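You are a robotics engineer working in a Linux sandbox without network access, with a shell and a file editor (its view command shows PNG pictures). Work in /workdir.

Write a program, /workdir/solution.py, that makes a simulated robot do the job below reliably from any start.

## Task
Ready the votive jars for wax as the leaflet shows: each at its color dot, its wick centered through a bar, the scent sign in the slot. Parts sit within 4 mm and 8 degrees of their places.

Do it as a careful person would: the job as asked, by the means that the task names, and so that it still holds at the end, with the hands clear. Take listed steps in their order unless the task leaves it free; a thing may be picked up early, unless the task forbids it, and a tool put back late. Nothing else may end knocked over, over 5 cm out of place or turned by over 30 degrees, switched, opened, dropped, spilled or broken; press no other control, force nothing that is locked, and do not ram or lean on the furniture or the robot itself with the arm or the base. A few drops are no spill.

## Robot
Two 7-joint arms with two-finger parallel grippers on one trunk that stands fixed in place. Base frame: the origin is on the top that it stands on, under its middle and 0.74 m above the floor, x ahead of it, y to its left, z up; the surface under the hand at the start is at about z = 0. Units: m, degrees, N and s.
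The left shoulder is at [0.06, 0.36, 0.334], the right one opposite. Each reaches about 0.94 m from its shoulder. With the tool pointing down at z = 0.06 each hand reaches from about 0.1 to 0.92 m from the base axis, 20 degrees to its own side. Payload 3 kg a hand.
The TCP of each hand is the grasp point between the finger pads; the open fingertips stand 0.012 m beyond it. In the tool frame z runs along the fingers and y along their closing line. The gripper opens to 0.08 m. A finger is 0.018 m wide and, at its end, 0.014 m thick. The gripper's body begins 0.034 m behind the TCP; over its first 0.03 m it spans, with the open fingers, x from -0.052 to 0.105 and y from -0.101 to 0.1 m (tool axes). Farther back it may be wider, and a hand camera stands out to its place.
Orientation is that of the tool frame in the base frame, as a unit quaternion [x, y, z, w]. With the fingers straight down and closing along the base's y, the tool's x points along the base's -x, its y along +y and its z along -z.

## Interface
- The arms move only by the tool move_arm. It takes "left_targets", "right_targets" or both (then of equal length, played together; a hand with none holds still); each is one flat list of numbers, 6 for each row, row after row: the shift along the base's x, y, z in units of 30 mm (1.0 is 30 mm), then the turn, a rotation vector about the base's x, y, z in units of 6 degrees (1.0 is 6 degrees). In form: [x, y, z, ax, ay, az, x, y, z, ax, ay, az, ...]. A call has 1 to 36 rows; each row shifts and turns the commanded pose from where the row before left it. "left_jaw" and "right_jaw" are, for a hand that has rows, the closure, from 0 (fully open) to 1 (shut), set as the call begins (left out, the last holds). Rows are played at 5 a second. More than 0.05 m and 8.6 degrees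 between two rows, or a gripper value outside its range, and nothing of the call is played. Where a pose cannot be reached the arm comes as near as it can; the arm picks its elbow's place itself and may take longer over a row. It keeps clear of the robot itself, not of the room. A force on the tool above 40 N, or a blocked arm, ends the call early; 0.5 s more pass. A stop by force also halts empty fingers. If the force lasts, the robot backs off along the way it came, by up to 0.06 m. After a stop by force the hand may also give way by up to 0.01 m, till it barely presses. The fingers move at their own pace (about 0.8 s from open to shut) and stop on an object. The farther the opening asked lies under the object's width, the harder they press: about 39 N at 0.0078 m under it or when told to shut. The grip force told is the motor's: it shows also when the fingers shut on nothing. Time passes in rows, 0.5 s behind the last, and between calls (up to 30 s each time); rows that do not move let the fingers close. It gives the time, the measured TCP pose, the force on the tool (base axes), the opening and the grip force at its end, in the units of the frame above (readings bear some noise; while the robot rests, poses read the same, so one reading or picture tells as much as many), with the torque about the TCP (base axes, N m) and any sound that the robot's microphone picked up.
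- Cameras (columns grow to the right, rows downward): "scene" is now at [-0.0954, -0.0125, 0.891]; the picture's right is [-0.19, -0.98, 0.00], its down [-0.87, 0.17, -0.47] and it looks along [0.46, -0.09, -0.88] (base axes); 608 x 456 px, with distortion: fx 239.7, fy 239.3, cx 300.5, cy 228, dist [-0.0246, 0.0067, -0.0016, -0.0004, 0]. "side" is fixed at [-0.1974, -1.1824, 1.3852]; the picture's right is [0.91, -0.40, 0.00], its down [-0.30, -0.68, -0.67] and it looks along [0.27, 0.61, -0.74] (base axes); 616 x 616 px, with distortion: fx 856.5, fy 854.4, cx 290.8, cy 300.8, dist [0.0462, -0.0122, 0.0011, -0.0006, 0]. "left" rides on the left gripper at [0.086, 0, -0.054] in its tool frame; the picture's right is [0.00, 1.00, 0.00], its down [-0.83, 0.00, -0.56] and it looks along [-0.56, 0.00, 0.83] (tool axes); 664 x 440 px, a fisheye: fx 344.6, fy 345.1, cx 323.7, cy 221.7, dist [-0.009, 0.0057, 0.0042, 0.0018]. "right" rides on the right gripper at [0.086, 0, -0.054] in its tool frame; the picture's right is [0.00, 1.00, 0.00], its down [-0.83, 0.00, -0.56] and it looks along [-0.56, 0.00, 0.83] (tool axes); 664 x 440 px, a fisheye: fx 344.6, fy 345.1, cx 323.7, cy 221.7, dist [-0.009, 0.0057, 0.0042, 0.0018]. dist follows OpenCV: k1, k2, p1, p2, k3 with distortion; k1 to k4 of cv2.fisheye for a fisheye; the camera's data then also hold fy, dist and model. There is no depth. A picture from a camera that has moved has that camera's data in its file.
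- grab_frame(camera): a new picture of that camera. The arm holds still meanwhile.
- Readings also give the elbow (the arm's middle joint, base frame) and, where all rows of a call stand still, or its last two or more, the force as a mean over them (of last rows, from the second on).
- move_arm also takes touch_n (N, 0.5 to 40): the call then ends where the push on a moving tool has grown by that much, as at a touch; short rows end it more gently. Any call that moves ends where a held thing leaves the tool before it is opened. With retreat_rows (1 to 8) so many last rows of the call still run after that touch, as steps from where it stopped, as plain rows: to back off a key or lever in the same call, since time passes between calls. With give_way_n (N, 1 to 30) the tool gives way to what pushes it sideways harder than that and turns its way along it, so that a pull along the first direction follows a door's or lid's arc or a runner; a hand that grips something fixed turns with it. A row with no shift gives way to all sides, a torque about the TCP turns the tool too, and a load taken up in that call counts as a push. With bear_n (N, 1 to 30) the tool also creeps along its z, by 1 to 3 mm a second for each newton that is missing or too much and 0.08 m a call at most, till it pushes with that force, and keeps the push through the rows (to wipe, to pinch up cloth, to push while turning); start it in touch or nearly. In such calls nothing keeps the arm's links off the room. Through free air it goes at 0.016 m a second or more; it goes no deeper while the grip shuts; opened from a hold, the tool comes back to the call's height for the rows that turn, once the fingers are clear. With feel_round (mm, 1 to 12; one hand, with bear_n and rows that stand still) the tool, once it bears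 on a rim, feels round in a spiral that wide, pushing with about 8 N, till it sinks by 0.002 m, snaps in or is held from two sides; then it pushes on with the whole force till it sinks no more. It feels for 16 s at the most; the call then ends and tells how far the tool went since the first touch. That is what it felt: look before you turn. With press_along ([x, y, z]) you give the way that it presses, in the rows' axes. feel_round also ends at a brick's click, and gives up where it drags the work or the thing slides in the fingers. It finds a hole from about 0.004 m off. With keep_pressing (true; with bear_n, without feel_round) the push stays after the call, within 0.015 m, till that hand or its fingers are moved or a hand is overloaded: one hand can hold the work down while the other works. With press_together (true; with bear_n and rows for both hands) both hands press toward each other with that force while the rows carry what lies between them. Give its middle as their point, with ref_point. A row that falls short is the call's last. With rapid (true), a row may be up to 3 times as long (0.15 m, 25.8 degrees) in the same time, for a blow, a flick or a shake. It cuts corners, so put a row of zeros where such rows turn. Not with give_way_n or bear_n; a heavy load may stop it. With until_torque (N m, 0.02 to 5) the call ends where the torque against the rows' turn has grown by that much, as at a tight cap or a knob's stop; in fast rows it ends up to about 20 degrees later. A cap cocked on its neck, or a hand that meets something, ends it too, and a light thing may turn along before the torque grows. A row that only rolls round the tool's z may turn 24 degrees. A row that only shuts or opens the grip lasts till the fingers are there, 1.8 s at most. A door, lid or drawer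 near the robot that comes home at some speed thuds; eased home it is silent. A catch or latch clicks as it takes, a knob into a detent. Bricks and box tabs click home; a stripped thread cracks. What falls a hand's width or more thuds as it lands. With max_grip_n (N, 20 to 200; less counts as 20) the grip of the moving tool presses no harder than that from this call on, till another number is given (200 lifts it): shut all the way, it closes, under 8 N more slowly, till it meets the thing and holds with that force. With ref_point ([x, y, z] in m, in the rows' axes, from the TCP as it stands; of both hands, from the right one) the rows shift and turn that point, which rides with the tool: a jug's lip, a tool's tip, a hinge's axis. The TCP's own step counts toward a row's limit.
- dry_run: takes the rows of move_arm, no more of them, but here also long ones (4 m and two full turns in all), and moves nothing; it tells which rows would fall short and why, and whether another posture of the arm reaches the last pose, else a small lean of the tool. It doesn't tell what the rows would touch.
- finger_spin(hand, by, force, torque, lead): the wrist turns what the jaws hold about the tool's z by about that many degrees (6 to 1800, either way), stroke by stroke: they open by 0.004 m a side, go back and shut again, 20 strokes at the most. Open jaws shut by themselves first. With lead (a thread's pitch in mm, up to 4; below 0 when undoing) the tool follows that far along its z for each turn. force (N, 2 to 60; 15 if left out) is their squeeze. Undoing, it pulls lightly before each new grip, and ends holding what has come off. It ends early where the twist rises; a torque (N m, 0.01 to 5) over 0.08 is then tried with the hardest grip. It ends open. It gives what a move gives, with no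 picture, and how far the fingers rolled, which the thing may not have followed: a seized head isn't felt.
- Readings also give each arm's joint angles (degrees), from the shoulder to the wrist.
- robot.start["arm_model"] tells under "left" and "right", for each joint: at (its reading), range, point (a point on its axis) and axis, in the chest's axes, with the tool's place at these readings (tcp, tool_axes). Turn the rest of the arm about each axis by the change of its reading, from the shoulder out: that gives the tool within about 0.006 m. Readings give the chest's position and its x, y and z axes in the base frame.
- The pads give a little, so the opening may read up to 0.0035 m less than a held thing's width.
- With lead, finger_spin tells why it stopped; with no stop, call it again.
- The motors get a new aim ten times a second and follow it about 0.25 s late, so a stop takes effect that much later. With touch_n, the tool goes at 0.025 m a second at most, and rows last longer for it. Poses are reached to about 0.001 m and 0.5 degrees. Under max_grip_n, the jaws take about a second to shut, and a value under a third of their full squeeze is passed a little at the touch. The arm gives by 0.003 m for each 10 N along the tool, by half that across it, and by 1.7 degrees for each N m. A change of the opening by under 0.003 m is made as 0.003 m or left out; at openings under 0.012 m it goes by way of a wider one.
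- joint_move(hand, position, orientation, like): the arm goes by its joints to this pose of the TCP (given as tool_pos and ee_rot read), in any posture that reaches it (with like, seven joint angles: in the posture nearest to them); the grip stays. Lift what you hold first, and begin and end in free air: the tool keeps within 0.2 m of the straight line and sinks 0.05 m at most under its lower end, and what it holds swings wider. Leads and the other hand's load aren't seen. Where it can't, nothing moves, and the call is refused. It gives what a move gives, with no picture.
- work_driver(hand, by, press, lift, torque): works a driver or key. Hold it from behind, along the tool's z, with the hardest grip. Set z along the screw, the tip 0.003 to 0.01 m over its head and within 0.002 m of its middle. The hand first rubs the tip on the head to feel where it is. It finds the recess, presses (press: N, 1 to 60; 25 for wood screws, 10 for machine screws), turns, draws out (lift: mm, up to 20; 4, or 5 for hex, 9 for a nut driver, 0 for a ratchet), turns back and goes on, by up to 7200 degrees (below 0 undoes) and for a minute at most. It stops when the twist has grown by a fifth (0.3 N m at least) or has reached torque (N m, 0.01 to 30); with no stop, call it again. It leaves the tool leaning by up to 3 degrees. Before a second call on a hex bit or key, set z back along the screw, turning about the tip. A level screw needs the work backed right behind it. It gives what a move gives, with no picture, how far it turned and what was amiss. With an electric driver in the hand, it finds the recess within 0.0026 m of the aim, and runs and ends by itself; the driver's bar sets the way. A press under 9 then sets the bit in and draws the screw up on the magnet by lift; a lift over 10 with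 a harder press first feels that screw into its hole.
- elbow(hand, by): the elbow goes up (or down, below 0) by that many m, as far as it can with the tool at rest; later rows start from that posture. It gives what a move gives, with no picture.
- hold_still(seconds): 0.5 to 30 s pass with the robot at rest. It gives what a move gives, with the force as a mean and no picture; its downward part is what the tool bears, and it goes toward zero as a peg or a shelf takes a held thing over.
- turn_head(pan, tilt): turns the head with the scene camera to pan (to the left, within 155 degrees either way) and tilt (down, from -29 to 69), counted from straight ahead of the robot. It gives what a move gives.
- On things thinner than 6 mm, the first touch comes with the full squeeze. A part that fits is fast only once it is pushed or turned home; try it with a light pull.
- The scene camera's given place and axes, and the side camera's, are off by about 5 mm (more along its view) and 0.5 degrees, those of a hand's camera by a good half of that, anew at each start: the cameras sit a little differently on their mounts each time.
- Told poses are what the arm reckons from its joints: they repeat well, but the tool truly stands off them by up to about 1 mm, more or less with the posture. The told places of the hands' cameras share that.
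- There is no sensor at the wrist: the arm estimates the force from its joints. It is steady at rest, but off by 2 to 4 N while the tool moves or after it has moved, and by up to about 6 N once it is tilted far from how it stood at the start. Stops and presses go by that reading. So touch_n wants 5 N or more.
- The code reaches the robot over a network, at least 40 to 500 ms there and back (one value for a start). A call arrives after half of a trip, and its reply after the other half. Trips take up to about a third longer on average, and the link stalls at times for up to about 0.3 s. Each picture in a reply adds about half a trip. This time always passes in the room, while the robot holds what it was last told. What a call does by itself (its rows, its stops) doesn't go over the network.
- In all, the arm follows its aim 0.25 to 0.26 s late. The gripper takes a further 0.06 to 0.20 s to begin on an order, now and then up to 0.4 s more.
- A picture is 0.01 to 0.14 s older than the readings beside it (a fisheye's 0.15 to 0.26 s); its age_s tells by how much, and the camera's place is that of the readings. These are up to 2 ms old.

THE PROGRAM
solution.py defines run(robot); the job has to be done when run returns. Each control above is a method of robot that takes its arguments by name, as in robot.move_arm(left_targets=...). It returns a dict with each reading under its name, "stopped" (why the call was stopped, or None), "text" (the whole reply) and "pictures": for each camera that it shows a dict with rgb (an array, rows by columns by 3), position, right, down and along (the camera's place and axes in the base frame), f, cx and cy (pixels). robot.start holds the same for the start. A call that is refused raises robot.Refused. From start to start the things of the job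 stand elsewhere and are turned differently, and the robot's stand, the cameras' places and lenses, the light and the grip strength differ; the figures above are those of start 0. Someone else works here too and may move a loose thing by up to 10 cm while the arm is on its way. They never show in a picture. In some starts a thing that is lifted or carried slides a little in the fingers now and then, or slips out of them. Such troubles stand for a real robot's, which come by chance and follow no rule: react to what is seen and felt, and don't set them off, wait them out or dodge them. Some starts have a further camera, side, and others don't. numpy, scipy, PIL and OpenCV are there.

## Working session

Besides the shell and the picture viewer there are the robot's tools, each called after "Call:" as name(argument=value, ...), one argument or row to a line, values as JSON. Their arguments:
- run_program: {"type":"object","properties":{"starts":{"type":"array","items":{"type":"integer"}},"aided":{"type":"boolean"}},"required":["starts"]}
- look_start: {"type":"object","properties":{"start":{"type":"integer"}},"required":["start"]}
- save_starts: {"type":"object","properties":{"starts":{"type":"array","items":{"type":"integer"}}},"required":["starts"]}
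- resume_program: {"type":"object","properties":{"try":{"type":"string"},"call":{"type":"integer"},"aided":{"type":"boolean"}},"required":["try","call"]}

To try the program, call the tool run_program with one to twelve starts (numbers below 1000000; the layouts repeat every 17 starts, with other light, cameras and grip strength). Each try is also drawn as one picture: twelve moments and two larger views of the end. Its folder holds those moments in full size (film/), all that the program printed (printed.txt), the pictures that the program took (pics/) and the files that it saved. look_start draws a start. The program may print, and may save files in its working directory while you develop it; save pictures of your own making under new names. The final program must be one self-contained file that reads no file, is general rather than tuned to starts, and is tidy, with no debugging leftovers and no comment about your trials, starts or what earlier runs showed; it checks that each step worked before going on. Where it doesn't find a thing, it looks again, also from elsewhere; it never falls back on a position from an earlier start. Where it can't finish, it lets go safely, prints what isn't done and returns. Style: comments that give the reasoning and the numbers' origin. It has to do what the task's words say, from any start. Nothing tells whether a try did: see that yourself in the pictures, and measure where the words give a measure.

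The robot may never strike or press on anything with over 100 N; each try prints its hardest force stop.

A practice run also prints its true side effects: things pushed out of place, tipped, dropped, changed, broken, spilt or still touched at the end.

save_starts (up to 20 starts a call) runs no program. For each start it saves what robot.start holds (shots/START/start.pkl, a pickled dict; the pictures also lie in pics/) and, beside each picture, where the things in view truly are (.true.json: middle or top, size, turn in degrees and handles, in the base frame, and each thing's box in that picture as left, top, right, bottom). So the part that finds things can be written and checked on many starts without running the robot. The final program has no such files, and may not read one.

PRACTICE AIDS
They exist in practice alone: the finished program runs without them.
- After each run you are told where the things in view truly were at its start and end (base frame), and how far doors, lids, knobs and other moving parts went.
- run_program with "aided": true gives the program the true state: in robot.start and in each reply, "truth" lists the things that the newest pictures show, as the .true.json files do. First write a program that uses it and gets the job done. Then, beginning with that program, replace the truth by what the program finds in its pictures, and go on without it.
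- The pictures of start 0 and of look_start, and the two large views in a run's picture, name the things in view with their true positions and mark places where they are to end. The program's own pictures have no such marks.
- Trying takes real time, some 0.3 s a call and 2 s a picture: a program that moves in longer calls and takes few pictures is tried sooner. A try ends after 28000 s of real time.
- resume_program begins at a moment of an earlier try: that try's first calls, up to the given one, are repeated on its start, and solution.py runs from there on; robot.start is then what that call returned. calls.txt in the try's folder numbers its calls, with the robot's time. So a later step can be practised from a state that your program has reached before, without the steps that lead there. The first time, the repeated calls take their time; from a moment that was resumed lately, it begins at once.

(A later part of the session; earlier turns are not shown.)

```bash
cd /workdir; cat src/50_arm.py
```

```text
# ----------------------------------------------------------------------------
# Moving an arm
# ----------------------------------------------------------------------------

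class Trouble(Exception):
    """A step did not work; the message tells what was seen or felt."""


class NoWay(Trouble):
    """No free way was found, and nothing has moved."""


TRAVEL_GAP = 0.016      # kept from everything in free air: pose errors and cut corners
ROW_LENGTH, ROW_TURN = 0.04, 8.0        # a row may have 0.05 m and 8.6 degrees
HOVER = 0.05            # this far back from a grip, the fingertips are clear of the thing
SHIFT_UNIT, TURN_UNIT, MOST_ROWS = 0.03, 6.0, 36


def rows_between(poses):
    shifts = np.diff(poses[:, :3, 3], axis=0) / SHIFT_UNIT
    turns = Rotation.from_matrix(poses[1:, :3, :3] @ poses[:-1, :3, :3].transpose(0, 2, 1))
    return np.hstack([shifts, turns.as_rotvec(degrees=True) / TURN_UNIT])


def straight(start, goal, step):
    """Poses on the straight line, both ends included."""
    distance, angle = apart(start, goal)
    shares = np.linspace(0, 1, 1 + max(1, math.ceil(max(distance / step, angle / ROW_TURN))))
    spin = Rotation.from_matrix(goal[:3, :3] @ start[:3, :3].T).as_rotvec()
    poses = np.tile(start, (len(shares), 1, 1))
    poses[:, :3, :3] = Rotation.from_rotvec(np.outer(shares, spin)).as_matrix() @ start[:3, :3]
    poses[:, :3, 3] += np.outer(shares, goal[:3, 3] - start[:3, 3])
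    return poses


class Arm:
    def __init__(self, bench, hand):
        self.bench, self.hand = bench, hand
        start = bench.robot.start
        told = start["arm_model"][hand]
        self.model = ArmModel(told, start["chest position"])
        self.pose = pose_of(self.model.chest + told["tcp"],
                            Rotation.from_matrix(np.array(told["tool_axes"]).T).as_matrix())
        self.mount = inverse(self.pose) @ camera_pose(start["pictures"][hand])
        self.camera = Camera()
        self.load, self.grip = None, None   # what is held, and its pose in the tool frame
        self.width = 0.0
        self.way_out = None                 # from among things, the pose in free air
        self.at_rest = True
        self.parked_solids = []

    def reading(self, name):
        return self.bench.readings[f"{self.hand}_{name}"]

    @property
    def opening(self):
        return self.reading("opening")

    def holds(self):
        """The pads give a little, and empty fingers read about 0."""
        return max(self.width - 0.0035, 0.001) < self.opening < self.width + 0.002

    def solids(self):
        solids = self.model.links(self.reading("joint angles"))
        return solids + (placed(self.load.shape.solids, self.pose @ self.grip) if self.load else [])

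    def carried(self):
        load = placed(self.load.shape.solids, self.grip) if self.load else []
        return HAND_BODY + fingers(self.opening) + load

    def judge(self, poses, carried, obstacles, enough=0.03):
        """Ease and least gap of arm, hand and load at each pose."""
        ease, gaps = self.model.room(poses, obstacles, enough)
        hand = clearance(poses, carried, obstacles + self.model.pedestal, enough)
        return ease, np.minimum(gaps, hand)

    def grade(self, poses, opening, obstacles, rise):
        """What it costs to work at each pose: infinite where it can't be done.

        An empty hand comes and goes along its fingers; a load goes straight up or down by rise.
        """
        # Fingers at most 65 degrees from straight down, closing nearly level.
        costs = np.where((poses[:, 2, 2] < -0.42) & (np.abs(poses[:, 2, 1]) < 0.3), 0, np.inf)
        for up, back in ((0, 0), (0, HOVER), (rise, 0), (0, HOVER / 2), (rise / 2, 0)):
            index = np.flatnonzero(np.isfinite(costs))
            if not len(index):
                break
            trial = shift(z=up) @ poses[index] @ shift(z=-back)
            ease, gaps = self.judge(trial, HAND_BODY, obstacles, 0.02)
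            tips = clearance(trial, fingers(opening), obstacles, 0.005)
            cost = 1.5 * (1 - ease) ** 2 + 2.5 * (1 - gaps / 0.02) ** 2 + (1 - tips / 0.005) ** 2 / 2
            cost[(ease < 0.05) | (gaps < 0.003) | (tips < 0.0007)] = np.inf
            costs[index] = np.maximum(costs[index], cost)
        return costs

    # Ways are planned in (radius, azimuth, height, yaw against the azimuth, pitch, roll)
    # about the shoulder. A line in these goes round the pedestal and winds no joint up.

    def _polar(self, pose):
        x, y, z, yaw, pitch, roll = states_of(pose)[0]
        offset = (x, y) - self.model.shoulder[:2]
        return np.array([norm(offset), heading(offset), z, wrap(yaw - heading(offset)), pitch, roll])

    def _poses(self, polar):
        radius, azimuth, z, yaw, pitch, roll = np.atleast_2d(polar).T
        x = self.model.shoulder[0] + radius * np.cos(np.radians(azimuth))
        y = self.model.shoulder[1] + radius * np.sin(np.radians(azimuth))
        return tool_poses(np.stack([x, y, z, yaw + azimuth, pitch, roll], 1))

    @staticmethod
    def _extent(a, b):
        """Upper bounds of the tool's travel and turn between polar states."""
        step = b - a
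        arc = np.maximum(a[..., 0], b[..., 0]) * np.radians(step[..., 1])
        return (np.sqrt(step[..., 0] ** 2 + arc ** 2 + step[..., 2] ** 2),
                np.hypot(step[..., 1] + step[..., 3], step[..., 4]) + np.abs(step[..., 5]))

    def _leg(self, a, b, step, angle):
        travel, turning = self._extent(a, b)
        return self._poses(np.linspace(a, b, 1 + max(1, math.ceil(max(travel / step,
                                                                      turning / angle)))))

    def route(self, start, goal, carried, obstacles):
        """The shortest free chain of polar states over a few likely ones, or None."""
        ends = np.array([self._polar(start), self._polar(goal)])
        nodes = list(ends)
        for height in (0.07, 0.11, 0.15, 0.2, 0.27, 0.36, 0.46):
            for radius, azimuth, z, yaw, pitch, roll in ends:
                if height > z - 0.02:
                    nodes += [(radius, azimuth, height, yaw, pitch, roll),
                              (np.clip(radius, 0.36, 0.5), azimuth, height, yaw, pitch / 2, 0)]
            middle = ends.mean(0)
            nodes += [(radius, middle[1], height, middle[3], middle[4], 0)
                      for radius in (0.28, 0.38, 0.5)]
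        nodes = np.array(nodes, float)
        end_poses = self._poses(ends)
        end_ease, end_gaps = self.judge(end_poses, carried, obstacles)
        if end_ease[1] < 0 or end_gaps[1] < 0:
            return None

        def is_free(poses):
            # Either end may be tighter than free air; the demand grows away from it.
            away = norm(poses[:, None, :3, 3] - end_poses[:, :3, 3])
            ease, gaps = self.judge(poses, carried, obstacles, TRAVEL_GAP)
            return ((gaps >= np.minimum(TRAVEL_GAP, (end_gaps - 0.002 + away / 8).min(1)))
                    & (ease >= np.minimum(0.1, (end_ease - 0.1 + away).min(1))))

        nodes = np.vstack([ends, nodes[2:][is_free(self._poses(nodes[2:]))]])
        travel, turning = self._extent(nodes[:, None], nodes[None])
        costs = np.hypot(travel, turning * ROW_LENGTH / ROW_TURN / 2) + 0.02
        proven = set()
        for _ in range(120):
            totals, before = dijkstra(costs, indices=0, return_predecessors=True)
            if np.isinf(totals[1]):
                break
            chain = [1]
            while chain[0]:
                chain.insert(0, before[chain[0]])
            for leg in zip(chain, chain[1:]):
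                if leg not in proven and not is_free(self._leg(*nodes[list(leg)], 0.015, 6)).all():
                    costs[leg] = costs[leg[::-1]] = np.inf
                    break
                proven.add(leg)
            else:
                return nodes[chain]
        return None

    def reaches(self, poses):
        """Asks the robot whether it could follow these poses from where it stands."""
        keep = np.unique(np.linspace(0, len(poses) - 1, MOST_ROWS).round().astype(int))
        rows = rows_between(np.concatenate([[self.pose], poses[keep]]))
        reply = self.bench.robot.dry_run(**{f"{self.hand}_targets": rows.ravel().tolist()})
        return not any("fall short" in key for key in reply)

    def play(self, rows, **options):
        """Plays rows; returns why the robot stopped early, if it did."""
        stopped = None
        for first in range(0, len(rows), MOST_ROWS):
            part = np.ravel(rows[first:first + MOST_ROWS]).tolist()
            self.at_rest = False
            self.bench.readings = self.bench.robot.move_arm(**{f"{self.hand}_targets": part},
                                                            **options)
            self.pose = pose_of(self.reading("tool_pos"),
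                                Rotation.from_quat(self.reading("ee_rot")).as_matrix())
            stopped = self.bench.readings["stopped"]
            if stopped:
                break
        return stopped

    def slide(self, goal, step=0.02, **options):
        """Goes straight to a pose; returns why it stopped early, if it did."""
        return self.play(rows_between(straight(self.pose, goal, step)), **options)

    def come_out(self):
        if self.way_out is not None:
            self.slide(self.way_out, 0.012)
            self.way_out = None

    def travel(self, goal, opening=None):
        """Goes to a pose through free air, with the empty fingers going to an opening."""
        self.come_out()
        carried = self.carried() + (fingers(opening) if opening is not None else [])
        chain = self.route(self.pose, goal, carried, self.bench.obstacles(self))
        if chain is None:
            raise NoWay(f"the {self.hand} hand has no free way")
        # Each leg repeats the pose before it: that row of rest keeps the corner sharp.
        step = ROW_LENGTH * (0.7 if self.load else 1)
        poses = np.concatenate([self._leg(a, b, step, ROW_TURN) for a, b in zip(chain, chain[1:])])
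        if not self.reaches(poses[1:]):
            raise NoWay(f"the {self.hand} arm would fall short")
        options = {} if opening is None else {f"{self.hand}_jaw": 1 - opening / FULL_OPENING}
        stopped = self.play(rows_between(poses), **options)
        distance, angle = apart(self.pose, goal)
        if stopped or distance > 0.008 or angle > 3:
            raise Trouble(f"the {self.hand} hand ended {1000 * distance:.0f} mm and "
                          f"{angle:.0f} degrees off its goal ({stopped or 'no stop'})")

    def set_fingers(self, opening, **options):
        """The rows of rest cover the gripper's delay and its slow, force-limited closing."""
        options[f"{self.hand}_jaw"] = float(np.clip(1 - opening / FULL_OPENING, 0, 1))
        self.play(np.zeros((7 if opening == 0 else 3, 6)), **options)

    def look(self):
        """A picture at rest. It is up to 0.26 s old, and the arm as much behind its aim."""
        if not self.at_rest:
            self.bench.readings = self.bench.robot.hold_still(seconds=0.5)
            self.at_rest = True
        picture = self.bench.robot.grab_frame(camera=self.hand)["pictures"][self.hand]
        # The camera's place is told more finely than the tool's.
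        self.pose = camera_pose(picture) @ inverse(self.mount)
        other = self.bench.other(self)
        screens = placed(HAND_BODY[:3] + fingers(self.opening), self.pose, 0.001)
        screens += self.model.links(self.reading("joint angles"))[:7] + other.solids()
        screens += placed(self.model.pedestal + other.model.pedestal + HEAD_POST, np.eye(4), 0.006)
        return View(picture, self.camera, screens)

    def pose_for_camera(self, position, yaw, pitch):
        pose = tool_poses((0, 0, 0, yaw, pitch, 0))[0]
        return shift(*position - (pose @ self.mount)[:3, 3]) @ pose

    @property
    def parking_pose(self):
        """High in front of the shoulder, so that the other arm passes below."""
        return tool_poses((*self.model.shoulder[:2] + (0.30, 0), 0.52, 0, 30, 0))[0]

    @property
    def is_parked(self):
        return apart(self.pose, self.parking_pose)[0] < 0.02

    def park(self):
        if not self.is_parked:
            self.travel(self.parking_pose)
        self.parked_solids = self.solids()
```

```bash
cd /workdir; cat src/60_bench.py src/70_handling.py
```

```text
# ----------------------------------------------------------------------------
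# The bench: what is known about the things, and looking for them
# ----------------------------------------------------------------------------

class Thing:
    def __init__(self, shape, pose):
        self.shape, self.pose = shape, pose

    def solids(self, pad=0.0):
        return placed(self.shape.solids, self.pose, pad)

    @property
    def middle(self):
        return apply(self.pose, self.shape.middle)


TABLE = box((-2, 2), (-2, 2), (-1, 0))
# The wall behind the table, and the shelf on it.
BACK_WALL = [box((0.77, 2), (-2, 2), (-1, 2)), box((0.62, 2), (-2, 2), (0.76, 2))]
# Until the table has been seen: no part is over 0.1 m high, and the leaflet not over 0.27 m.
UNSEEN = [box((-2, 2), (-2, 2), (-1, 0.12)), box((0.42, 2), (-2, 2), (-1, 0.28))]


class Bench:
    def __init__(self, robot):
        self.robot, self.readings = robot, robot.start
        self.arms = [Arm(self, hand) for hand in HANDS]
        self.things, self.unseen = [], UNSEEN
        self.tray, self.lost = None, []
        self.known_ys = [y for arm in self.arms for y in (arm.pose[1, 3], arm.model.shoulder[1])]

    def other(self, arm):
        return self.arms[1 - self.arms.index(arm)]

    def all(self, shape):
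        return [thing for thing in self.things if thing.shape is shape]

    @contextlib.contextmanager
    def imagining(self, things):
        """For planning ahead: as if these were the things on the table."""
        real, self.things = self.things, things
        try:
            yield
        finally:
            self.things = real

    def solids(self, but=(), pad=0.0):
        return [solid for thing in self.things if thing not in but for solid in thing.solids(pad)]

    def surroundings(self, but=()):
        """Everything but the arms. The room beside the table is unknown, so the arms keep
        within a hand's width and a bit of where things or the robot are known to stand."""
        sides = [box((-2, 2), (max(self.known_ys) + 0.21, 3), (-1, 2)),
                 box((-2, 2), (-3, min(self.known_ys) - 0.24), (-1, 2))]
        return ([TABLE] + BACK_WALL + sides + self.unseen + placed(HEAD_POST, np.eye(4), 0.008)
                + self.solids(but))

    def obstacles(self, arm, but=(), parked=False):
        """What an arm has to keep clear of, with the other arm as it stands or parked."""
        other = self.other(arm)
        links = other.parked_solids if parked else other.solids()
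        return (self.surroundings([*but, arm.load]) + placed(links, np.eye(4), 0.012)
                + placed(other.model.pedestal, np.eye(4), 0.005))

    def look_from(self, arm, position, yaw, pitch):
        """A view from about there, or None where the arm has no way."""
        self.other(arm).park()
        for rise in (0, 0.06):
            try:
                arm.travel(arm.pose_for_camera(position + rise * UP, yaw, pitch), 0.0)
                return arm.look()
            except NoWay:
                continue
        return None

    def look_at(self, arm, point, distance, yaw, pitch):
        """A view with the point in the open upper part of the picture. The yaw counts from
        the way that the arm reaches."""
        yaw += heading(point - arm.model.shoulder)
        camera = tool_poses((0, 0, 0, yaw, pitch, 0))[0] @ arm.mount
        return self.look_from(arm, point - distance * apply(pose_of(axes=camera[:3, :3]),
                                                            unit(np.array([0, -0.1, 1]))), yaw, pitch)

    def overview(self, arm, offset=0.0):
        """From 0.44 m a picture spans the middle of the table, or one side's near or far half."""
        side = arm.model.shoulder[1]
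        places = ((0.34, 0, 34), (0.36, 1.15 * side, 12), (0.33, side, 42))
        views = [self.look_from(arm, np.array([x, y - np.sign(side) * offset, 0.44]), 0, pitch)
                 for x, y, pitch in places]
        return [view for view in views if view]

    def clear_the_view(self):
        """Both hands go straight up, then to their parking places, the outer one first."""
        for arm in self.arms:
            arm.slide(shift(z=max(0, 0.32 - arm.pose[2, 3])) @ arm.pose)
        arms = sorted(self.arms, key=lambda arm: -abs(arm.pose[1, 3]))
        try:
            arms[0].park()
        except NoWay:
            arms.reverse()
            arms[0].park()
        arms[1].park()

    def find_tray(self, arm, views):
        for offset in (0.1, -0.1, None):
            fits = [fit for view in views for fit in search(TRAY, [view], [])]
            if fits or offset is None:
                break
            views = self.overview(arm, offset)
        if not fits:
            raise Trouble("the tray was not found")
        self.tray = Thing(TRAY, max(fits, key=evidence).pose)
        self.things.append(self.tray)

    def calibrate(self, arm, views):
        """Finds how the camera truly sits on its hand, from views of the tray from all round."""
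        middle = apply(self.tray.pose, (0, 0, TRAY_TOP))
        inward = -np.sign(arm.model.shoulder[1])
        close = [self.look_at(arm, middle, 0.27, inward * yaw, pitch)
                 for yaw, pitch in ((-60, 30), (0, 0), (60, 30), (120, 20))]
        views = views + [view for view in close if view]
        fit = fit_outline(TRAY, self.tray.pose, views, [], np.array([.01, .01, .0003, .05, .05, 3]),
                          reaches=(10, 7, 4, 3, 2, 2), camera=arm.camera)
        if fit.sharp < 0.7:
            raise Trouble(f"the {arm.hand} camera's views of the tray do not agree")
        self.tray.pose = shift(*fit.pose[:2, 3]) @ turn("z", heading(fit.pose[:3, 0]))
        return views

    def find_leaflet(self, views):
        """It stands behind the tray and faces the robot."""
        poses = np.array([self.tray.pose @ shift(x, y) @ turn("z", yaw)
                          for x in np.arange(0.08, 0.3, 0.015) for y in np.arange(-0.24, 0.25, 0.03)
                          for yaw in range(-32, 33, 4)])
        patches = [Patches(view, LEAFLET.colour, self.solids()) for view in views]
        best = poses[np.argsort(-colour_scores(LEAFLET, poses, patches, 0.01))[:6]]
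        slack = flat_slack(LEAFLET, best[0], 0.012, 3)
        fit = fit_outline(LEAFLET, climb(LEAFLET, best, patches, slack), views,
                          self.solids(), slack)
        if is_sure(fit):
            self.things.append(Thing(LEAFLET, fit.pose))
        return is_sure(fit)

    def find_sign_in_block(self, views):
        """The sign's print faces the robot, as it is to do in the tray."""
        for block in self.all(BLOCK):
            pose = block.pose @ shift(z=SIGN_IN_BLOCK) @ turn("z", 180 * (block.pose[0, 1] < 0))
            fit = fit_outline(SIGN, pose, views, self.solids(), np.array([1e-3] * 3 + [1, 1, 1]))
            if fit.sharp > 0.4 and fit.colour > 0.1:
                return [fit]
        return []

    def add_missing(self, views, stock):
        """Looks for as many of each shape as are missing; tells whether all are known now."""
        for shape, count in stock:
            missing = count - len(self.all(shape))
            if missing > 0:
                fits = self.find_sign_in_block(views) if shape is SIGN else []
                fits = fits or search(shape, views, self.solids(), missing)
                self.things += [Thing(shape, fit.pose) for fit in fits]
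                self.known_ys += [fit.pose[1, 3] for fit in fits if shape.grips]
        return all(len(self.all(shape)) >= count for shape, count in stock)

    def survey(self):
        self.clear_the_view()
        views, close = [], []
        for arm in self.arms[::-1]:
            own = self.overview(arm)
            if not self.tray:
                self.find_tray(arm, own)
            views += own
            if not self.all(LEAFLET) and self.find_leaflet(views):
                self.unseen = UNSEEN[:1]
            close += self.calibrate(arm, own)[len(own):]
        for leaflet in self.all(LEAFLET):
            leaflet.pose = fit_outline(LEAFLET, leaflet.pose, views + close, self.tray.solids(),
                                       flat_slack(LEAFLET, leaflet.pose, 0.01, 2)).pose
        self.add_missing(views, [(WAX_BOX, 1), (TIN, 1)])
        for offset in (0.12, -0.08):
            if self.add_missing(views, STOCK):
                break
            views = [view for arm in self.arms for view in self.overview(arm, offset)]
        self.unseen = [] if self.all(LEAFLET) else [
            box((0.1, 2), (-0.4, 0.4), (-1, 0.28)).at(self.tray.pose)]
        return views + close

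    def screens_of(self, thing):
        """What can hide a thing. A wick shows through the glass of its jar."""
        glass = [jar for jar in self.things if jar.shape in JARS.values() and thing.shape is WICK]
        return self.solids([thing] + glass)

    def refit(self, thing, views, slack=0.004):
        """Fits a thing anew where it should be; tells whether it is there."""
        shape, solids = thing.shape, self.screens_of(thing)
        flat = follow(shape, thing.pose, views, solids, flat_slack(shape, thing.pose, slack, 4))
        fit = settled(shape, flat, views, solids, slack)
        if is_sure(fit):
            thing.pose = shape.nearest(fit.pose, thing.pose)
        note('refit', thing, flat, '' if fit is flat else fit)
        return is_sure(fit)

    def lose(self, thing):
        self.things.remove(thing)
        self.lost.append(thing)

    def check(self, things, views):
        """Refits the things that the views should show plainly; tells whether all are there."""
        count = len(self.lost)
        for thing in things:
            near = [view for view in views if norm(thing.middle - view.pose[:3, 3]) < 0.4]
            if (near and rate(thing.shape, thing.pose, near, self.screens_of(thing)).points > 40
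                    and not self.refit(thing, near)):
                self.lose(thing)
        return len(self.lost) == count

    def on_table(self):
        """The parts that stand or lie beside the tray."""
        return [thing for thing in self.things if thing.shape.grips
                and self.tray.solids()[0].distance(thing.middle * (1, 1, 0)) > 1e-6]

    def tray_shift(self, view):
        """How the tray stands in a close view, against where the survey has it."""
        fit = fit_outline(TRAY, self.tray.pose, [view], self.solids([self.tray]),
                          np.array([0.001, 0.001, 0.0005, 0.05, 0.05, 0.1]))
        note('tray', fit, np.round((fit.pose - self.tray.pose)[:3, 3] * 1000, 1))
        return fit.pose @ inverse(self.tray.pose) if fit.sharp > 0.5 else np.eye(4)

    def find_lost(self):
        """Looks for missing parts round where they were, then all over the table."""
        while self.lost:
            point = self.lost.pop().middle
            arm = min(self.arms, key=lambda arm: norm(arm.pose[:3, 3] - point))
            views = [self.look_at(arm, point, 0.33, yaw, 25) for yaw in (-40, 40)]
            views = [view for view in views if view]
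            self.check([thing for thing in self.things
                        if thing.shape.grips and norm(thing.middle - point) < 0.2], views)
            self.add_missing(views, STOCK)
        for offset in (0, 0.12, -0.08, None):
            if all(len(self.all(shape)) >= count for shape, count in STOCK):
                return
            if offset is not None:
                self.add_missing([view for arm in self.arms for view in self.overview(arm, offset)],
                                 STOCK)
        raise Trouble("not all parts were found")


STOCK = [*((jar, 1) for jar in JARS.values()), (BLOCK, 1), (SIGN, 1), (BAR, 3), (WICK, 3)]


# ----------------------------------------------------------------------------
# Taking a thing and putting it down
# ----------------------------------------------------------------------------

FINGER_ROOM = 0.009     # the least by which open fingers are wider than the thing
TOUCH = 9               # N: well over the 2 to 4 N by which the force of a moving arm is off

# A move of a thing to a goal: the arm, its tool's pose where it takes the thing, the width held.
Plan = collections.namedtuple("Plan", "cost thing goal arm pick width")


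def free_height(shape, pose, obstacles):
    """How far above a pose a thing is 0.01 m clear of all that it stands in or beside."""
    heights = np.arange(0.01, 0.13, 0.002)
    gaps = clearance(np.array([shift(z=height) @ pose for height in heights]), shape.solids,
                     obstacles, 0.012)
    return heights[gaps < 0.0095].max(initial=0.008) + 0.002


def widest_opening(pose, width, obstacles):
    """Fingers that open wider forgive more, as far as there is room."""
    poses = np.array([pose @ shift(z=-HOVER * share) for share in (0, 0.3, 0.6, 1)])
    tightest = clearance(poses, fingers(width + FINGER_ROOM), obstacles, 0.004).min()
    for room in (0.022, 0.015):
        if clearance(poses, fingers(width + room), obstacles, 0.004).min() > tightest - 0.0005:
            return width + room
    return width + FINGER_ROOM


def grip_costs(arm, shape, pose, obstacles, wanted=True):
    """For each wanted grip on a thing at a pose: the least cost, and the tool's pose for it."""
    poses = pose @ shape.spins @ np.array([grip.pose for grip in shape.grips])[:, None]
    widths = np.array([grip.width for grip in shape.grips])
    costs = np.full(poses.shape[:2], np.inf)
    rise = free_height(shape, pose, obstacles)
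    for width in np.unique(widths):
        index = (widths == width) & wanted
        costs[index] = arm.grade(poses[index].reshape(-1, 4, 4), width + FINGER_ROOM, obstacles,
                                 rise).reshape(-1, len(shape.spins))
    # Other things being equal, the camera stays toward the shoulder, with the wrist unwound.
    outward = unit((pose[:3, 3] - arm.model.shoulder) * (1, 1, 0))
    costs += 0.1 * (1 + poses[:, :, :3, 0] @ outward)
    return costs.min(1), poses[np.arange(len(poses)), costs.argmin(1)]


def between_pads(held, grip):
    """A thing's pose in the tool frame once the pads have squared and centred it."""
    pitch = heading((held[:3, :3] @ grip[:3, :3])[[2, 0], 2])
    return shift(*apply(held, grip[:3, 3]) * (1, 0, 1)) @ turn("y", pitch) @ inverse(grip)


class Handler:
    def __init__(self, bench):
        self.bench = bench

    def plans(self, things, goals, crowd=()):
        """The ways to move one of these things of a kind to one of the goals, best first.

        The crowd are further solids that may stand round when the thing is taken.
        """
        bench, shape, plans = self.bench, things[0].shape, []
        own_costs = np.array([grip.cost for grip in shape.grips])
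        for arm in bench.arms:
            picks = {thing: grip_costs(arm, shape, thing.pose,
                                       [*bench.obstacles(arm, [thing], parked=True), *crowd])
                     for thing in things}
            wanted = np.any([np.isfinite(costs) for costs, _ in picks.values()], 0)
            obstacles = bench.obstacles(arm, things, parked=True)
            # Changing arms takes time, since the other one has to make way.
            extra = own_costs + (0 if bench.other(arm).is_parked else 0.4)
            for goal in goals if wanted.any() else []:
                placing, _ = grip_costs(arm, shape, goal, obstacles, wanted)
                for thing, (picking, poses) in picks.items():
                    costs = extra + picking + placing
                    plans += [Plan(costs[i], thing, goal, arm, poses[i], shape.grips[i].width)
                              for i in np.argsort(costs)[:2] if np.isfinite(costs[i])]
        return sorted(plans, key=lambda plan: plan.cost)

    def can_take(self, thing):
        return any(np.isfinite(grip_costs(arm, thing.shape, thing.pose, self.bench.obstacles(
            arm, [thing], parked=True))[0]).any() for arm in self.bench.arms)

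    def table_goals(self, thing, rests, avoid=()):
        """Poses of a thing at the roomiest places on the table, near ones preferred."""
        bench, goals = self.bench, []
        grid = np.array([(x, y, 0.02) for x in np.arange(0.14, 0.6, 0.02)
                         for y in np.arange(min(bench.known_ys), max(bench.known_ys), 0.02)])
        solids = bench.surroundings([thing])[1:] + [
            solid for arm in bench.arms for solid in arm.model.pedestal]
        room = np.min([solid.distance(grid) for solid in solids], 0)
        merit = np.minimum(room, 0.13) - 0.1 * norm(grid - thing.middle)
        merit[(room < 0.065) | (norm(grid - thing.middle) < 0.04)] = -np.inf
        for other in avoid:
            merit[norm(grid - other.middle) < 0.2] = -np.inf
        for _ in range(6):
            if np.isinf(merit.max()):
                break
            spot = grid[merit.argmax()]
            merit[norm(grid - spot) < 0.09] = -np.inf
            goals += [shift(*spot[:2]) @ turn("z", yaw) @ shift(*-apply(rest.pose, thing.shape.middle)[:2])
                      @ rest.pose for rest in rests for yaw in range(0, rest.period or 1, 45)]
        return goals

    def move(self, plans):
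        """Carries out the first of the plans for which the arm has a way."""
        for plan in plans[:8]:
            note('plan', plan.thing.shape.name, round(plan.cost, 2), plan.arm.hand, states_of(plan.pick)[0], '->', plan.goal[:3, 3])
            try:
                taken = self.take(plan)
            except NoWay as e:
                note('noway', e)
                continue
            if taken:
                self.put(plan.arm, plan.goal)
            return
        raise Trouble("no arm has a way to take the next part")

    def take(self, plan):
        """Takes the thing up. Returns False if it was not as the plan has it."""
        bench, arm, thing = self.bench, plan.arm, plan.thing
        shape, planned = thing.shape, thing.pose
        grip = inverse(planned) @ plan.pick
        bench.other(arm).park()
        obstacles = bench.obstacles(arm, [thing])
        rise = free_height(shape, planned, obstacles)
        arm.travel(plan.pick @ shift(z=-HOVER), widest_opening(plan.pick, plan.width, obstacles))
        if not arm.reaches(np.array([plan.pick, shift(z=rise) @ plan.pick])):
            raise NoWay(f"the {arm.hand} arm would fall short of the {shape.name}")
        for back in (HOVER, 0):
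            view = arm.look()
            seen = bench.refit(thing, [view])
            if not seen:
                bench.lose(thing)
            others = [other for other in bench.on_table() if back and other is not thing]
            distance, angle = shape.error(thing.pose, planned)
            if not (bench.check(others, [view]) and seen) or distance > 0.006 or angle > 8:
                return False
            pick = shape.nearest(thing.pose, planned) @ grip
            if apart(arm.pose, pick @ shift(z=-back))[0] > 0.002:
                arm.slide(pick @ shift(z=-back))
            if back:
                arm.way_out = arm.pose
                if arm.slide(pick, 0.006, touch_n=TOUCH) and apart(arm.pose, pick)[0] > 0.005:
                    bench.lose(thing)
                    raise Trouble(f"the fingers met something on their way to the {shape.name}")
        # The sign is held far off its middle; the lightest grip is enough for the rest.
        arm.set_fingers(0, max_grip_n=200 if shape is SIGN else 20)
        arm.load, arm.width = thing, plan.width
        arm.grip = between_pads(inverse(arm.pose) @ shape.nearest(thing.pose, planned), grip)
        note('held', arm.grip @ grip, arm.opening)
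        if not arm.holds():
            raise Trouble(f"the fingers shut to {1000 * arm.opening:.0f} mm on the {shape.name}")
        arm.way_out = None
        arm.slide(shift(z=rise) @ arm.pose, 0.006)
        self.see_load(arm)
        return True

    def see_load(self, arm):
        """Looks how the thing sits in the fingers; returns the view and how far it has slid."""
        thing, view = arm.load, arm.look()
        shape, expected = thing.shape, arm.pose @ arm.grip
        if not arm.holds():
            raise Trouble(f"the {shape.name} slipped out of the fingers")
        # Between the pads a thing can only slide along them and turn about the closing line.
        firm = fit_outline(shape, expected, [view], [], np.array([4e-4, 2e-4, 4e-4, 0.3, 0.5, 0.3]),
                           arm.pose)
        loose = follow(shape, expected, [view], [], [0.005, 2e-4, 0.005, 0.3, 10, 0.3], arm.pose)
        thing.pose = shape.nearest(likeliest(firm, loose).pose, expected)
        note('load', thing, firm, loose, 'SLID' if likeliest(firm, loose) is loose else '', inverse(arm.pose) @ thing.pose @ inverse(arm.grip), round(arm.opening, 4))
        arm.grip = inverse(arm.pose) @ thing.pose
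        return view, shape.error(thing.pose, expected)

    def bring_over(self, arm, goal):
        """Carries the load to just above the goal; returns the goal as turned, and the height."""
        shape = arm.load.shape
        obstacles = self.bench.obstacles(arm)
        rise = free_height(shape, goal, obstacles)
        poses = goal @ shape.spins @ inverse(arm.grip)
        costs = arm.grade(poses, arm.width + FINGER_ROOM, obstacles, rise)
        costs += [apart(pose, arm.pose)[1] / 300 for pose in poses]
        for index in np.argsort(costs)[:min(4, np.isfinite(costs).sum())]:
            try:
                arm.travel(shift(z=rise) @ poses[index])
                return goal @ shape.spins[index], rise
            except NoWay:
                continue
        raise NoWay(f"the {shape.name} can't be brought to its place as it is held")

    def lower(self, arm, tool, rise):
        """Goes down to a pose from just above the entry; returns by how much it stays short."""
        # The joints' friction sets the tool aside by up to 1 mm, alike all the way down.
        # So each short stretch measures it, and the next one makes up for it.
        for height in (rise - 0.004, rise - 0.007):
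            arm.slide(shift(z=height) @ tool)
            note('entry', np.round((arm.pose - tool)[:3, 3] * 1000, 1))
        arm.way_out = shift(z=rise) @ tool
        for depth in (0.002, 0.007):
            stopped = arm.slide(shift(z=-depth) @ tool, 0.003, touch_n=TOUCH)
            note('down', np.round((arm.pose - tool)[:3, 3] * 1000, 1), stopped and stopped[:50], arm.reading('wrist_force'))
            if stopped:
                break
        return (arm.pose - tool)[2, 3]

    def put(self, arm, goal):
        bench, thing = self.bench, arm.load
        # After a miss, it is tried again as seen anew, then 1 mm to each side.
        for offset in ((0, 0), (0, 0), (1, 0), (-1, 0), (0, 1), (0, -1)):
            for _ in range(4):
                aim, rise = self.bring_over(arm, goal)
                view, (distance, angle) = self.see_load(arm)
                if distance < 0.003 and angle < 3:
                    break
            if aim[2, 3] > 0.005:
                aim = bench.tray_shift(view) @ aim
            tool = shift(*0.001 * np.array(offset)) @ aim @ inverse(arm.grip)
            short = self.lower(arm, tool, rise)
            # After a touch the hand gives way by up to 4 mm; a rim stops it 10 mm or more short.
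            if short < 0.006 or not arm.holds():
                break
            arm.come_out()
        else:
            raise Trouble(f"the {thing.shape.name} stops {1000 * short:.0f} mm above its place")
        if short > 0.001 and arm.holds():
            arm.slide(shift(z=-short) @ arm.pose, 0.002)
        self.let_go(arm)
        thing.pose = aim
        if not bench.refit(thing, [arm.look()]):
            bench.lose(thing)

    def let_go(self, arm):
        thing, obstacles = arm.load, self.bench.obstacles(arm)
        thing.pose, arm.load = arm.pose @ arm.grip, None
        arm.set_fingers(widest_opening(arm.pose, arm.width, obstacles))
        arm.way_out = arm.pose @ shift(z=-HOVER)
        arm.come_out()
```

```bash
cd /workdir; cat src/80_job.py dev/build.sh dev/spy.py dev/e7.py dev/p1.py dev/p2.py dev/p3.py dev/off.py dev/s2.py dev/logm.py
```

```text
# ----------------------------------------------------------------------------
# The job
# ----------------------------------------------------------------------------

Seat = collections.namedtuple("Seat", "name shape pose stage")


def seats_on(tray, views):
    """The leaflet's steps: jars at their dots, a wick in each, a bar over each, the sign."""
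    ys = RECESS_SPACING * np.array([1, 0, -1])
    dots = apply(tray, [(DOT_X, y, TRAY_TOP) for y in ys])
    votes = {colour: sum(view.inside(view.project(dots)) * sample(view.maps[colour], view.project(dots))
                         for view in views) for colour in COLOURS}
    colours = max(itertools.permutations(COLOURS),
                  key=lambda order: sum(votes[colour][i] for i, colour in enumerate(order)))
    seats = []
    for colour, y in zip(colours, ys):
        jar = tray @ shift(0, y, RECESS_FLOOR)
        seats += [Seat(f"{colour} jar at its dot", JARS[colour], jar, 0),
                  Seat(f"wick in the {colour} jar", WICK, jar @ shift(z=JAR_FLOOR), 1),
                  Seat(f"bar on the {colour} jar", BAR, jar @ shift(z=JAR_HEIGHT - BAR_NOTCH), 2)]
    slot = tray @ shift(SLOT_X, 0, SLOT_FLOOR) @ turn("z", -90)
    return sorted(seats + [Seat("sign in the slot", SIGN, slot, 3)], key=lambda seat: seat.stage)


class Job:
    def __init__(self, robot):
        self.bench = Bench(robot)
        self.handler = Handler(self.bench)
        self.seats, self.foreseen_things = [], []

    def occupant(self, seat):
        for thing in self.bench.all(seat.shape):
            distance, angle = seat.shape.error(thing.pose, seat.pose)
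            if distance < 0.003 and angle < 6:
                return thing
        return None

    def open_seats(self):
        return [seat for seat in self.seats if not self.occupant(seat)]

    def loose(self, shape):
        seated = [self.occupant(seat) for seat in self.seats]
        return [thing for thing in self.bench.all(shape) if thing not in seated]

    def goals(self, shape):
        return [seat.pose for seat in self.open_seats() if seat.shape is shape]

    def later_cost(self, shape, pose):
        """What it will cost to seat a thing from a pose, if it is the last of its stage."""
        goals = self.goals(shape)
        stage = next(seat.stage for seat in self.seats if seat.shape is shape)
        gone = [seat.shape for seat in self.seats if seat.stage <= stage]
        things = [thing for thing in self.bench.things if thing.shape not in gone]
        things += [Thing(seat.shape, seat.pose) for seat in self.seats if seat.stage < stage]
        crowd = [solid for seat in self.seats if seat.stage == stage
                 for solid in placed(seat.shape.solids, seat.pose)]
        with self.bench.imagining(things):
            plans = self.handler.plans([Thing(shape, pose)], goals, crowd)
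        return plans[0].cost if plans else np.inf

    def ways_aside(self, thing, avoid=()):
        """Moves to a free place on the table that bring a thing nearer to its seat."""
        shape = thing.shape
        for steps in range(shape.rest_of(thing.pose).steps + 1):
            rests = [rest for rest in shape.rests if rest.steps == steps]
            plans = self.handler.plans([thing], self.handler.table_goals(thing, rests, avoid))
            if not steps:
                later = {}
                for plan in plans:
                    if len(later) < 5 and id(plan.goal) not in later:
                        later[id(plan.goal)] = self.later_cost(shape, plan.goal)
                plans = [plan._replace(cost=plan.cost + later[id(plan.goal)]) for plan in plans
                         if np.isfinite(later.get(id(plan.goal), np.inf))]
            if plans:
                return sorted(plans, key=lambda plan: plan.cost)
        return []

    def ways_to_free(self, thing):
        """Moves that set a thing aside, or else one of the neighbours that hem it in."""
        bench = self.bench
        neighbours = sorted((other for other in bench.on_table() if other is not thing
                             and norm(other.middle - thing.middle) < 0.2),
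                            key=lambda other: norm(other.middle - thing.middle))
        for count in range(len(neighbours) + 1):
            with bench.imagining([each for each in bench.things if each not in neighbours[:count]]):
                is_free = self.handler.can_take(thing)
            if is_free and not count:
                return self.ways_aside(thing)
            for other in reversed(neighbours[:count] if is_free else []):
                plans = self.ways_aside(other, [thing])
                if plans:
                    return plans
        return []

    def next_plans(self):
        seats = self.open_seats()
        stage = seats[0].stage
        # What the hand could no longer get at beside the filled tray is moved while it can.
        for shape in dict.fromkeys(seat.shape for seat in seats if seat.stage > stage):
            for thing in self.loose(shape):
                if thing not in self.foreseen_things:
                    cost = self.later_cost(shape, thing.pose)
                    note('later', thing.shape.name, thing.middle, round(cost, 2))
                    plans = self.ways_to_free(thing) if cost > 4.5 else []
                    if plans and (plans[0].thing is thing or np.isinf(cost)):
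                        return plans
                    self.foreseen_things.append(thing)
        shapes = dict.fromkeys(seat.shape for seat in seats if seat.stage == stage)
        plans = [plan for shape in shapes
                 for plan in self.handler.plans(self.loose(shape), self.goals(shape))]
        for thing in (thing for shape in shapes for thing in self.loose(shape)):
            plans = plans or self.ways_to_free(thing)
        return sorted(plans, key=lambda plan: plan.cost)

    def recover(self):
        """Empties the hands after a step went wrong."""
        for arm in self.bench.arms:
            thing = arm.load
            if thing and arm.holds():
                arm.come_out()
                for goal in self.handler.table_goals(thing, thing.shape.rests):
                    with contextlib.suppress(NoWay):
                        self.handler.put(arm, goal)
                        break
            elif thing:
                self.handler.let_go(arm)
                self.bench.lose(thing)

    def work(self):
        views = self.bench.survey()
        self.seats = seats_on(self.bench.tray.pose, views)
        troubles = 0
        for _ in range(24):
            try:
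                self.bench.find_lost()
                if not self.open_seats():
                    break
                self.handler.move(self.next_plans())
            except Trouble as trouble:
                note('TROUBLE', trouble)
                troubles += 1
                if troubles > 2: break
                self.recover()
        note('END', [seat.name for seat in self.open_seats()])
#!/bin/bash
cd /workdir; cat src/*.py dev/spy.py dev/e7.py > solution.py; python3 -c "import solution"


import pickle, time
class Spy:
    def __init__(s, robot): s.r=robot; s.start=robot.start; s.log=[]; s.last=robot.start; s.truth=[]; s.tag=''; s.calls=0; s.Refused=robot.Refused
    def __getattr__(s, name):
        f=getattr(s.r,name)
        def g(**kw):
            r=f(**kw); s.calls+=1
            if name=='grab_frame':
                s.truth=r.get('truth') or []
                s.log.append((s.tag,kw['camera'],r['pictures'][kw['camera']],dict({k:v for k,v in s.last.items() if k not in('pictures','text')},truth=s.truth)))
            elif name!='dry_run': s.last=r
            return r
        return g
KEYS={'wick':'tabbed','bar':'wick bar','sign':'scent sign','oil tin':'tin','wax box':'soy','sign block':'block'}
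def true_err(truth,shape,pose):
    key=KEYS.get(shape.name,shape.name.split()[0]); T=[t for t in truth if key in t['name']]
    if not T: return '(no truth)'
    c=apply(pose,(0.0965,0,.133) if shape is LEAFLET else (0,0,0.007) if shape is BAR else shape.middle); t=min(T,key=lambda t:norm(c-t['centre']))
    return f"err{np.round((c-t['centre'])*1000,1)}"+('' if shape.is_round else f" y{wrap(heading(pose[:3,0])-t['yaw'],90):.1f}")+f" t{angle_between(pose[:3,2],UP):.0f}/{t['tilt']}"
SPY=None; NOTES=[]
def fmt(x):
    if isinstance(x,Thing): return x.shape.name+' '+true_err(SPY.truth,x.shape,x.pose)
    if isinstance(x,Fit): return f's{x.sharp:.2f}c{x.colour:.2f}n{x.points}'
    if isinstance(x,np.ndarray) and x.shape==(4,4): return str(np.round(np.r_[x[:3,3]*1000,Rotation.from_matrix(x[:3,:3]).as_rotvec(degrees=True)],1))
    if isinstance(x,np.ndarray): return str(np.round(x,4))
    return str(x)
def note(*a):
    NOTES.append(f"[{SPY.calls} p{len(SPY.log)-1} {SPY.last['clock']:.0f}s cpu{time.process_time():.0f}] "+' '.join(fmt(x) for x in a).replace('  ',' ').replace('  ',' '))
    SPY.tag=str(a[0])
def run(robot):
    global SPY
    np.set_printoptions(suppress=True,linewidth=200)
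    SPY=Spy(robot); job=Job(SPY)
    try:
        job.work()
    finally:
        open('notes.txt','w').write('\n'.join(NOTES)+'\n')
        pickle.dump(SPY.log,open('log.pkl','wb'))
# offline rehearsal of the planning, from a run's survey
from s2 import *
def note(*a):
    if a[0]=='later' and a[-1]>3: print('   ',*a)
class R: pass
def bench_for(run):
    b0,vs,use,T=setup(run); r=R(); r.start=START
    job=Job(r); b=job.bench; b.things=b0.things; b.tray=b0.tray; b.unseen=[]
    b.add_missing(use,[(WAX_BOX,1),(TIN,1)]+STOCK)
    job.seats=seats_on(b.tray.pose,use)
    for a in b.arms:
        a.pose=a.parking_pose
        a.parked_solids=placed(HAND_BODY,a.pose)+[capsule(c,c+1e-3,r) for c,r in zip(a.model.posture(a.pose[None])['centres'][0],a.model.posture(a.pose[None])['radii'])]
    return job
import off,s2
off.note=note
if __name__=='__main__':
  for run in sys.argv[1:]:
    job=bench_for(run); b=job.bench; print(run,len(b.things)); t0=time.time()
    for k in range(18):
        if not job.open_seats(): break
        P=job.next_plans()
        if not P: print('  STUCK',[s.name for s in job.open_seats()]); break
        p=P[0]; s=states_of(p.pick)[0]
        print(f"  {p.thing.shape.name:9s} {p.cost:.2f} {p.arm.hand:5s} at {s[:3]} yaw {s[3]:.0f} pitch {s[4]:.0f}", f'ASIDE {p.goal[:3,3]}' if p.goal[2,3]<0.005 or not any(p.goal is x.pose for x in job.seats) else '', f'{time.time()-t0:.0f}s')
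        p.thing.pose=p.goal
        for a in b.arms: a.pose=p.pick if a is p.arm else a.parking_pose
from p1 import *
job=bench_for('008_start10'); b=job.bench
vs,_=views_of('008_start10'); 
t=min(b.all(BAR),key=lambda t:norm(t.middle-(0.35,0.01,0)))
print('tray',b.tray.pose[:3,3],heading(b.tray.pose[:3,0]))
print(inverse(b.tray.pose)@t.pose)
b0,vs,use,T=setup('008_start10')
f=fit_outline(BAR,t.pose,vs,b.solids([t]),np.array([.004]*3+[10,10,5]),reaches=(8,5,3,2,2)); print(f[1:]); print(inverse(b.tray.pose)@f.pose)
print([ (x['centre'],x['yaw'],x['tilt']) for x in T if 'bar' in x['name']])
ims=[]
for v in vs:
    c=v.project(t.middle[None])[0].astype(int); im=v.picture['rgb'][:,:,::-1]
    im=cv2.copyMakeBorder(im,80,80,80,80,0); c=np.clip(c,0,(663,439))
    ims.append(cv2.resize(im[c[1]:c[1]+160,c[0]:c[0]+160],None,fx=2.5,fy=2.5,interpolation=cv2.INTER_CUBIC))
mont(ims,4,'../v/m.png',1,[str(i) for i in range(8)])
from p1 import *
job=bench_for('009_start0'); b=job.bench
t=min(b.all(WICK),key=lambda t:t.pose[2,2]); print(t.pose)
b.things=[x for x in b.things if x.shape is not WICK or x is t]
P=(t.pose@WICK.spins@np.array([g.pose for g in WICK.grips])[:,None]).reshape(-1,4,4)
P=P[(P[:,2,2]<-0.42)&(np.abs(P[:,2,1])<0.3)]
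for arm in b.arms:
    ob=b.obstacles(arm,[t],parked=True)
    tips=clearance(P,fingers(0.0122),ob,0.005)
    ease,gaps=arm.model.room(P,ob,0.03); hand=clearance(P,HAND_BODY,ob+arm.model.pedestal,0.03)
    po=arm.model.posture(P)
    print(arm.hand)
    for i in np.flatnonzero((tips>0.0003)&(ease>-1.5)): print('  ',states_of(P[i])[0],f'tips {tips[i]*1000:.1f} ease {ease[i]:.2f} armgap {gaps[i]*1000:.0f} hand {hand[i]*1000:.0f} twist {po["twist"][i]:.0f}')
# offline harness: loads the program's source and turns logs into Views
import glob, pickle, time, sys
exec(''.join(open(f).read() for f in sorted(glob.glob('/workdir/src/*.py'))))
from mont import mont
np.set_printoptions(precision=3,suppress=True,linewidth=200)
START=pickle.load(open('/workdir/shots/0/start.pkl','rb'))
MODELS={h:ArmModel(START['arm_model'][h],START['chest position']) for h in HANDS}
def tool_of(r,h): return pose_of(r[h+'_tool_pos'],Rotation.from_quat(r[h+'_ee_rot']).as_matrix())
def views_of(run,first=(2,6),white=None):
    L=pickle.load(open(f'/workdir/runs/{run}/log.pkl','rb')); cams={h:Camera() for h in HANDS}; out=[None]*len(L)
    if white is not None:
        for c in cams.values(): c.white=np.array(white,np.float32)
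    for i in list(first)+[i for i in range(len(L)) if i not in first]:
        tag,h,p,r=L[i]
        if h not in HANDS: continue
        o=HANDS[1-HANDS.index(h)]
        sc=placed(HAND_BODY[:3]+fingers(r[h+'_opening']),tool_of(r,h),0.002)+MODELS[o].links(r[o+'_joint angles'])+MODELS[h].links(r[h+'_joint angles'])[:7]+placed(MODELS[h].pedestal+MODELS[o].pedestal+HEAD_POST,np.eye(4),0.006)
        v=View(p,cams[h],sc); v.r=r; v.hand=h; v.tag=tag; out[i]=v
    return out,cams
def draw(v,things,solids=(),img=None,sc=1):
    im=cv2.resize(v.picture['rgb'][:,:,::-1].copy(),None,fx=sc,fy=sc,interpolation=cv2.INTER_CUBIC) if img is None else img
    for shape,pose in things:
        _,e,_=silhouette(shape.outline,(inverse(pose)@v.pose)[None,:3,3]); P=apply(pose,shape.outline[e,POINT])
        hid=v.hidden(P,v.screens+list(solids)+placed(shape.solids,pose,-0.0006))
        for (x,y),h in zip(v.project(P),hid):
            x,y=int(round((x+.5)*sc-.5)),int(round((y+.5)*sc-.5))
            if 0<=x<im.shape[1] and 0<=y<im.shape[0]: cv2.circle(im,(x,y),1 if sc>1 else 0,(255,0,0) if h else (255,0,255),-1)
    return im
def classes(v):
    pal=dict(amber=(0,128,255),green=(0,255,0),blue=(255,0,0),tan=(0,255,255),pale=(255,255,255),dark=(255,0,255))
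    im=sum(v.maps[k][...,None]*np.array(c) for k,c in pal.items())
    fr=cv2.resize(v.free.astype(np.float32),None,fx=4,fy=4)[:440,:664,None]
    return np.clip(im*(0.4+0.6*fr)+30*(1-fr),0,255).astype(np.uint8)
from off import *
exec(open('spy.py').read())
def truth_of(vs):
    T={}
    for v in vs:
        for t in v.r['truth']: T[(t['name'],tuple(t['centre']))]=t
    return list(T.values())
def setup(run):
    new=not run.startswith('008') and not run.startswith('007')
    vs,cams=views_of(run,first=(0,7) if new else (2,6)); T=truth_of(vs)
    b=Bench.__new__(Bench); b.things=[]
    tray=max([f for v in (vs[:3]) for f in search(TRAY,[v],[])],key=evidence); pose=tray.pose
    for h in HANDS[::-1]:
        mine=[v for v in vs if v.hand==h]
        pose=fit_outline(TRAY,pose,mine,[],np.array([.01,.01,.0003,.05,.05,3]),reaches=(10,7,4,3,2,2),camera=cams[h]).pose
    b.tray=Thing(TRAY,shift(*pose[:2,3])@turn('z',heading(pose[:3,0]))); b.things.append(b.tray)
    use=[vs[i] for i in ((0,1,2,7,8,9) if new else (1,2,5,6))]
    b.find_leaflet(use)
    for l in b.all(LEAFLET): l.pose=fit_outline(LEAFLET,l.pose,vs,b.tray.solids(),flat_slack(LEAFLET,l.pose,.01,2)).pose
    return b,vs,use,T
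if __name__=='__main__':
  for run in sys.argv[1:]:
    b,vs,use,T=setup(run)
    b.add_missing(use,[(WAX_BOX,1),(TIN,1)]+STOCK[:-1])
    print(run,'; '.join(f"{t.shape.name} {true_err(T,t.shape,t.pose)}" for t in b.things[1:4]))
    for name,V in (('over',use),):
        t0=time.time()
        for f in search(WICK,V,b.solids(),5):
            per=[rate(WICK,f.pose,[v],b.solids()) for v in V]
            print('  ',name,true_err(T,WICK,f.pose),f.pose[:2,3],f's{f.sharp:.2f} c{f.colour:.2f} n{f.points} e{evidence(f):.0f}',' '.join(f'{p.sharp:.1f}/{p.colour:.1f}' for p in per if p.points>8))
        print('   time',round(time.time()-t0,1))
import sys,pickle
from mont import mont
L=pickle.load(open(sys.argv[1]+'/log.pkl','rb'))
ids=[int(a) for a in sys.argv[4:]] or range(len(L))
mont([L[i][2]['rgb'][:,:,::-1].copy() for i in ids],int(sys.argv[2]),'/workdir/v/m.png',float(sys.argv[3]),[f'{i} {L[i][0]} {L[i][1]}' for i in ids])
```

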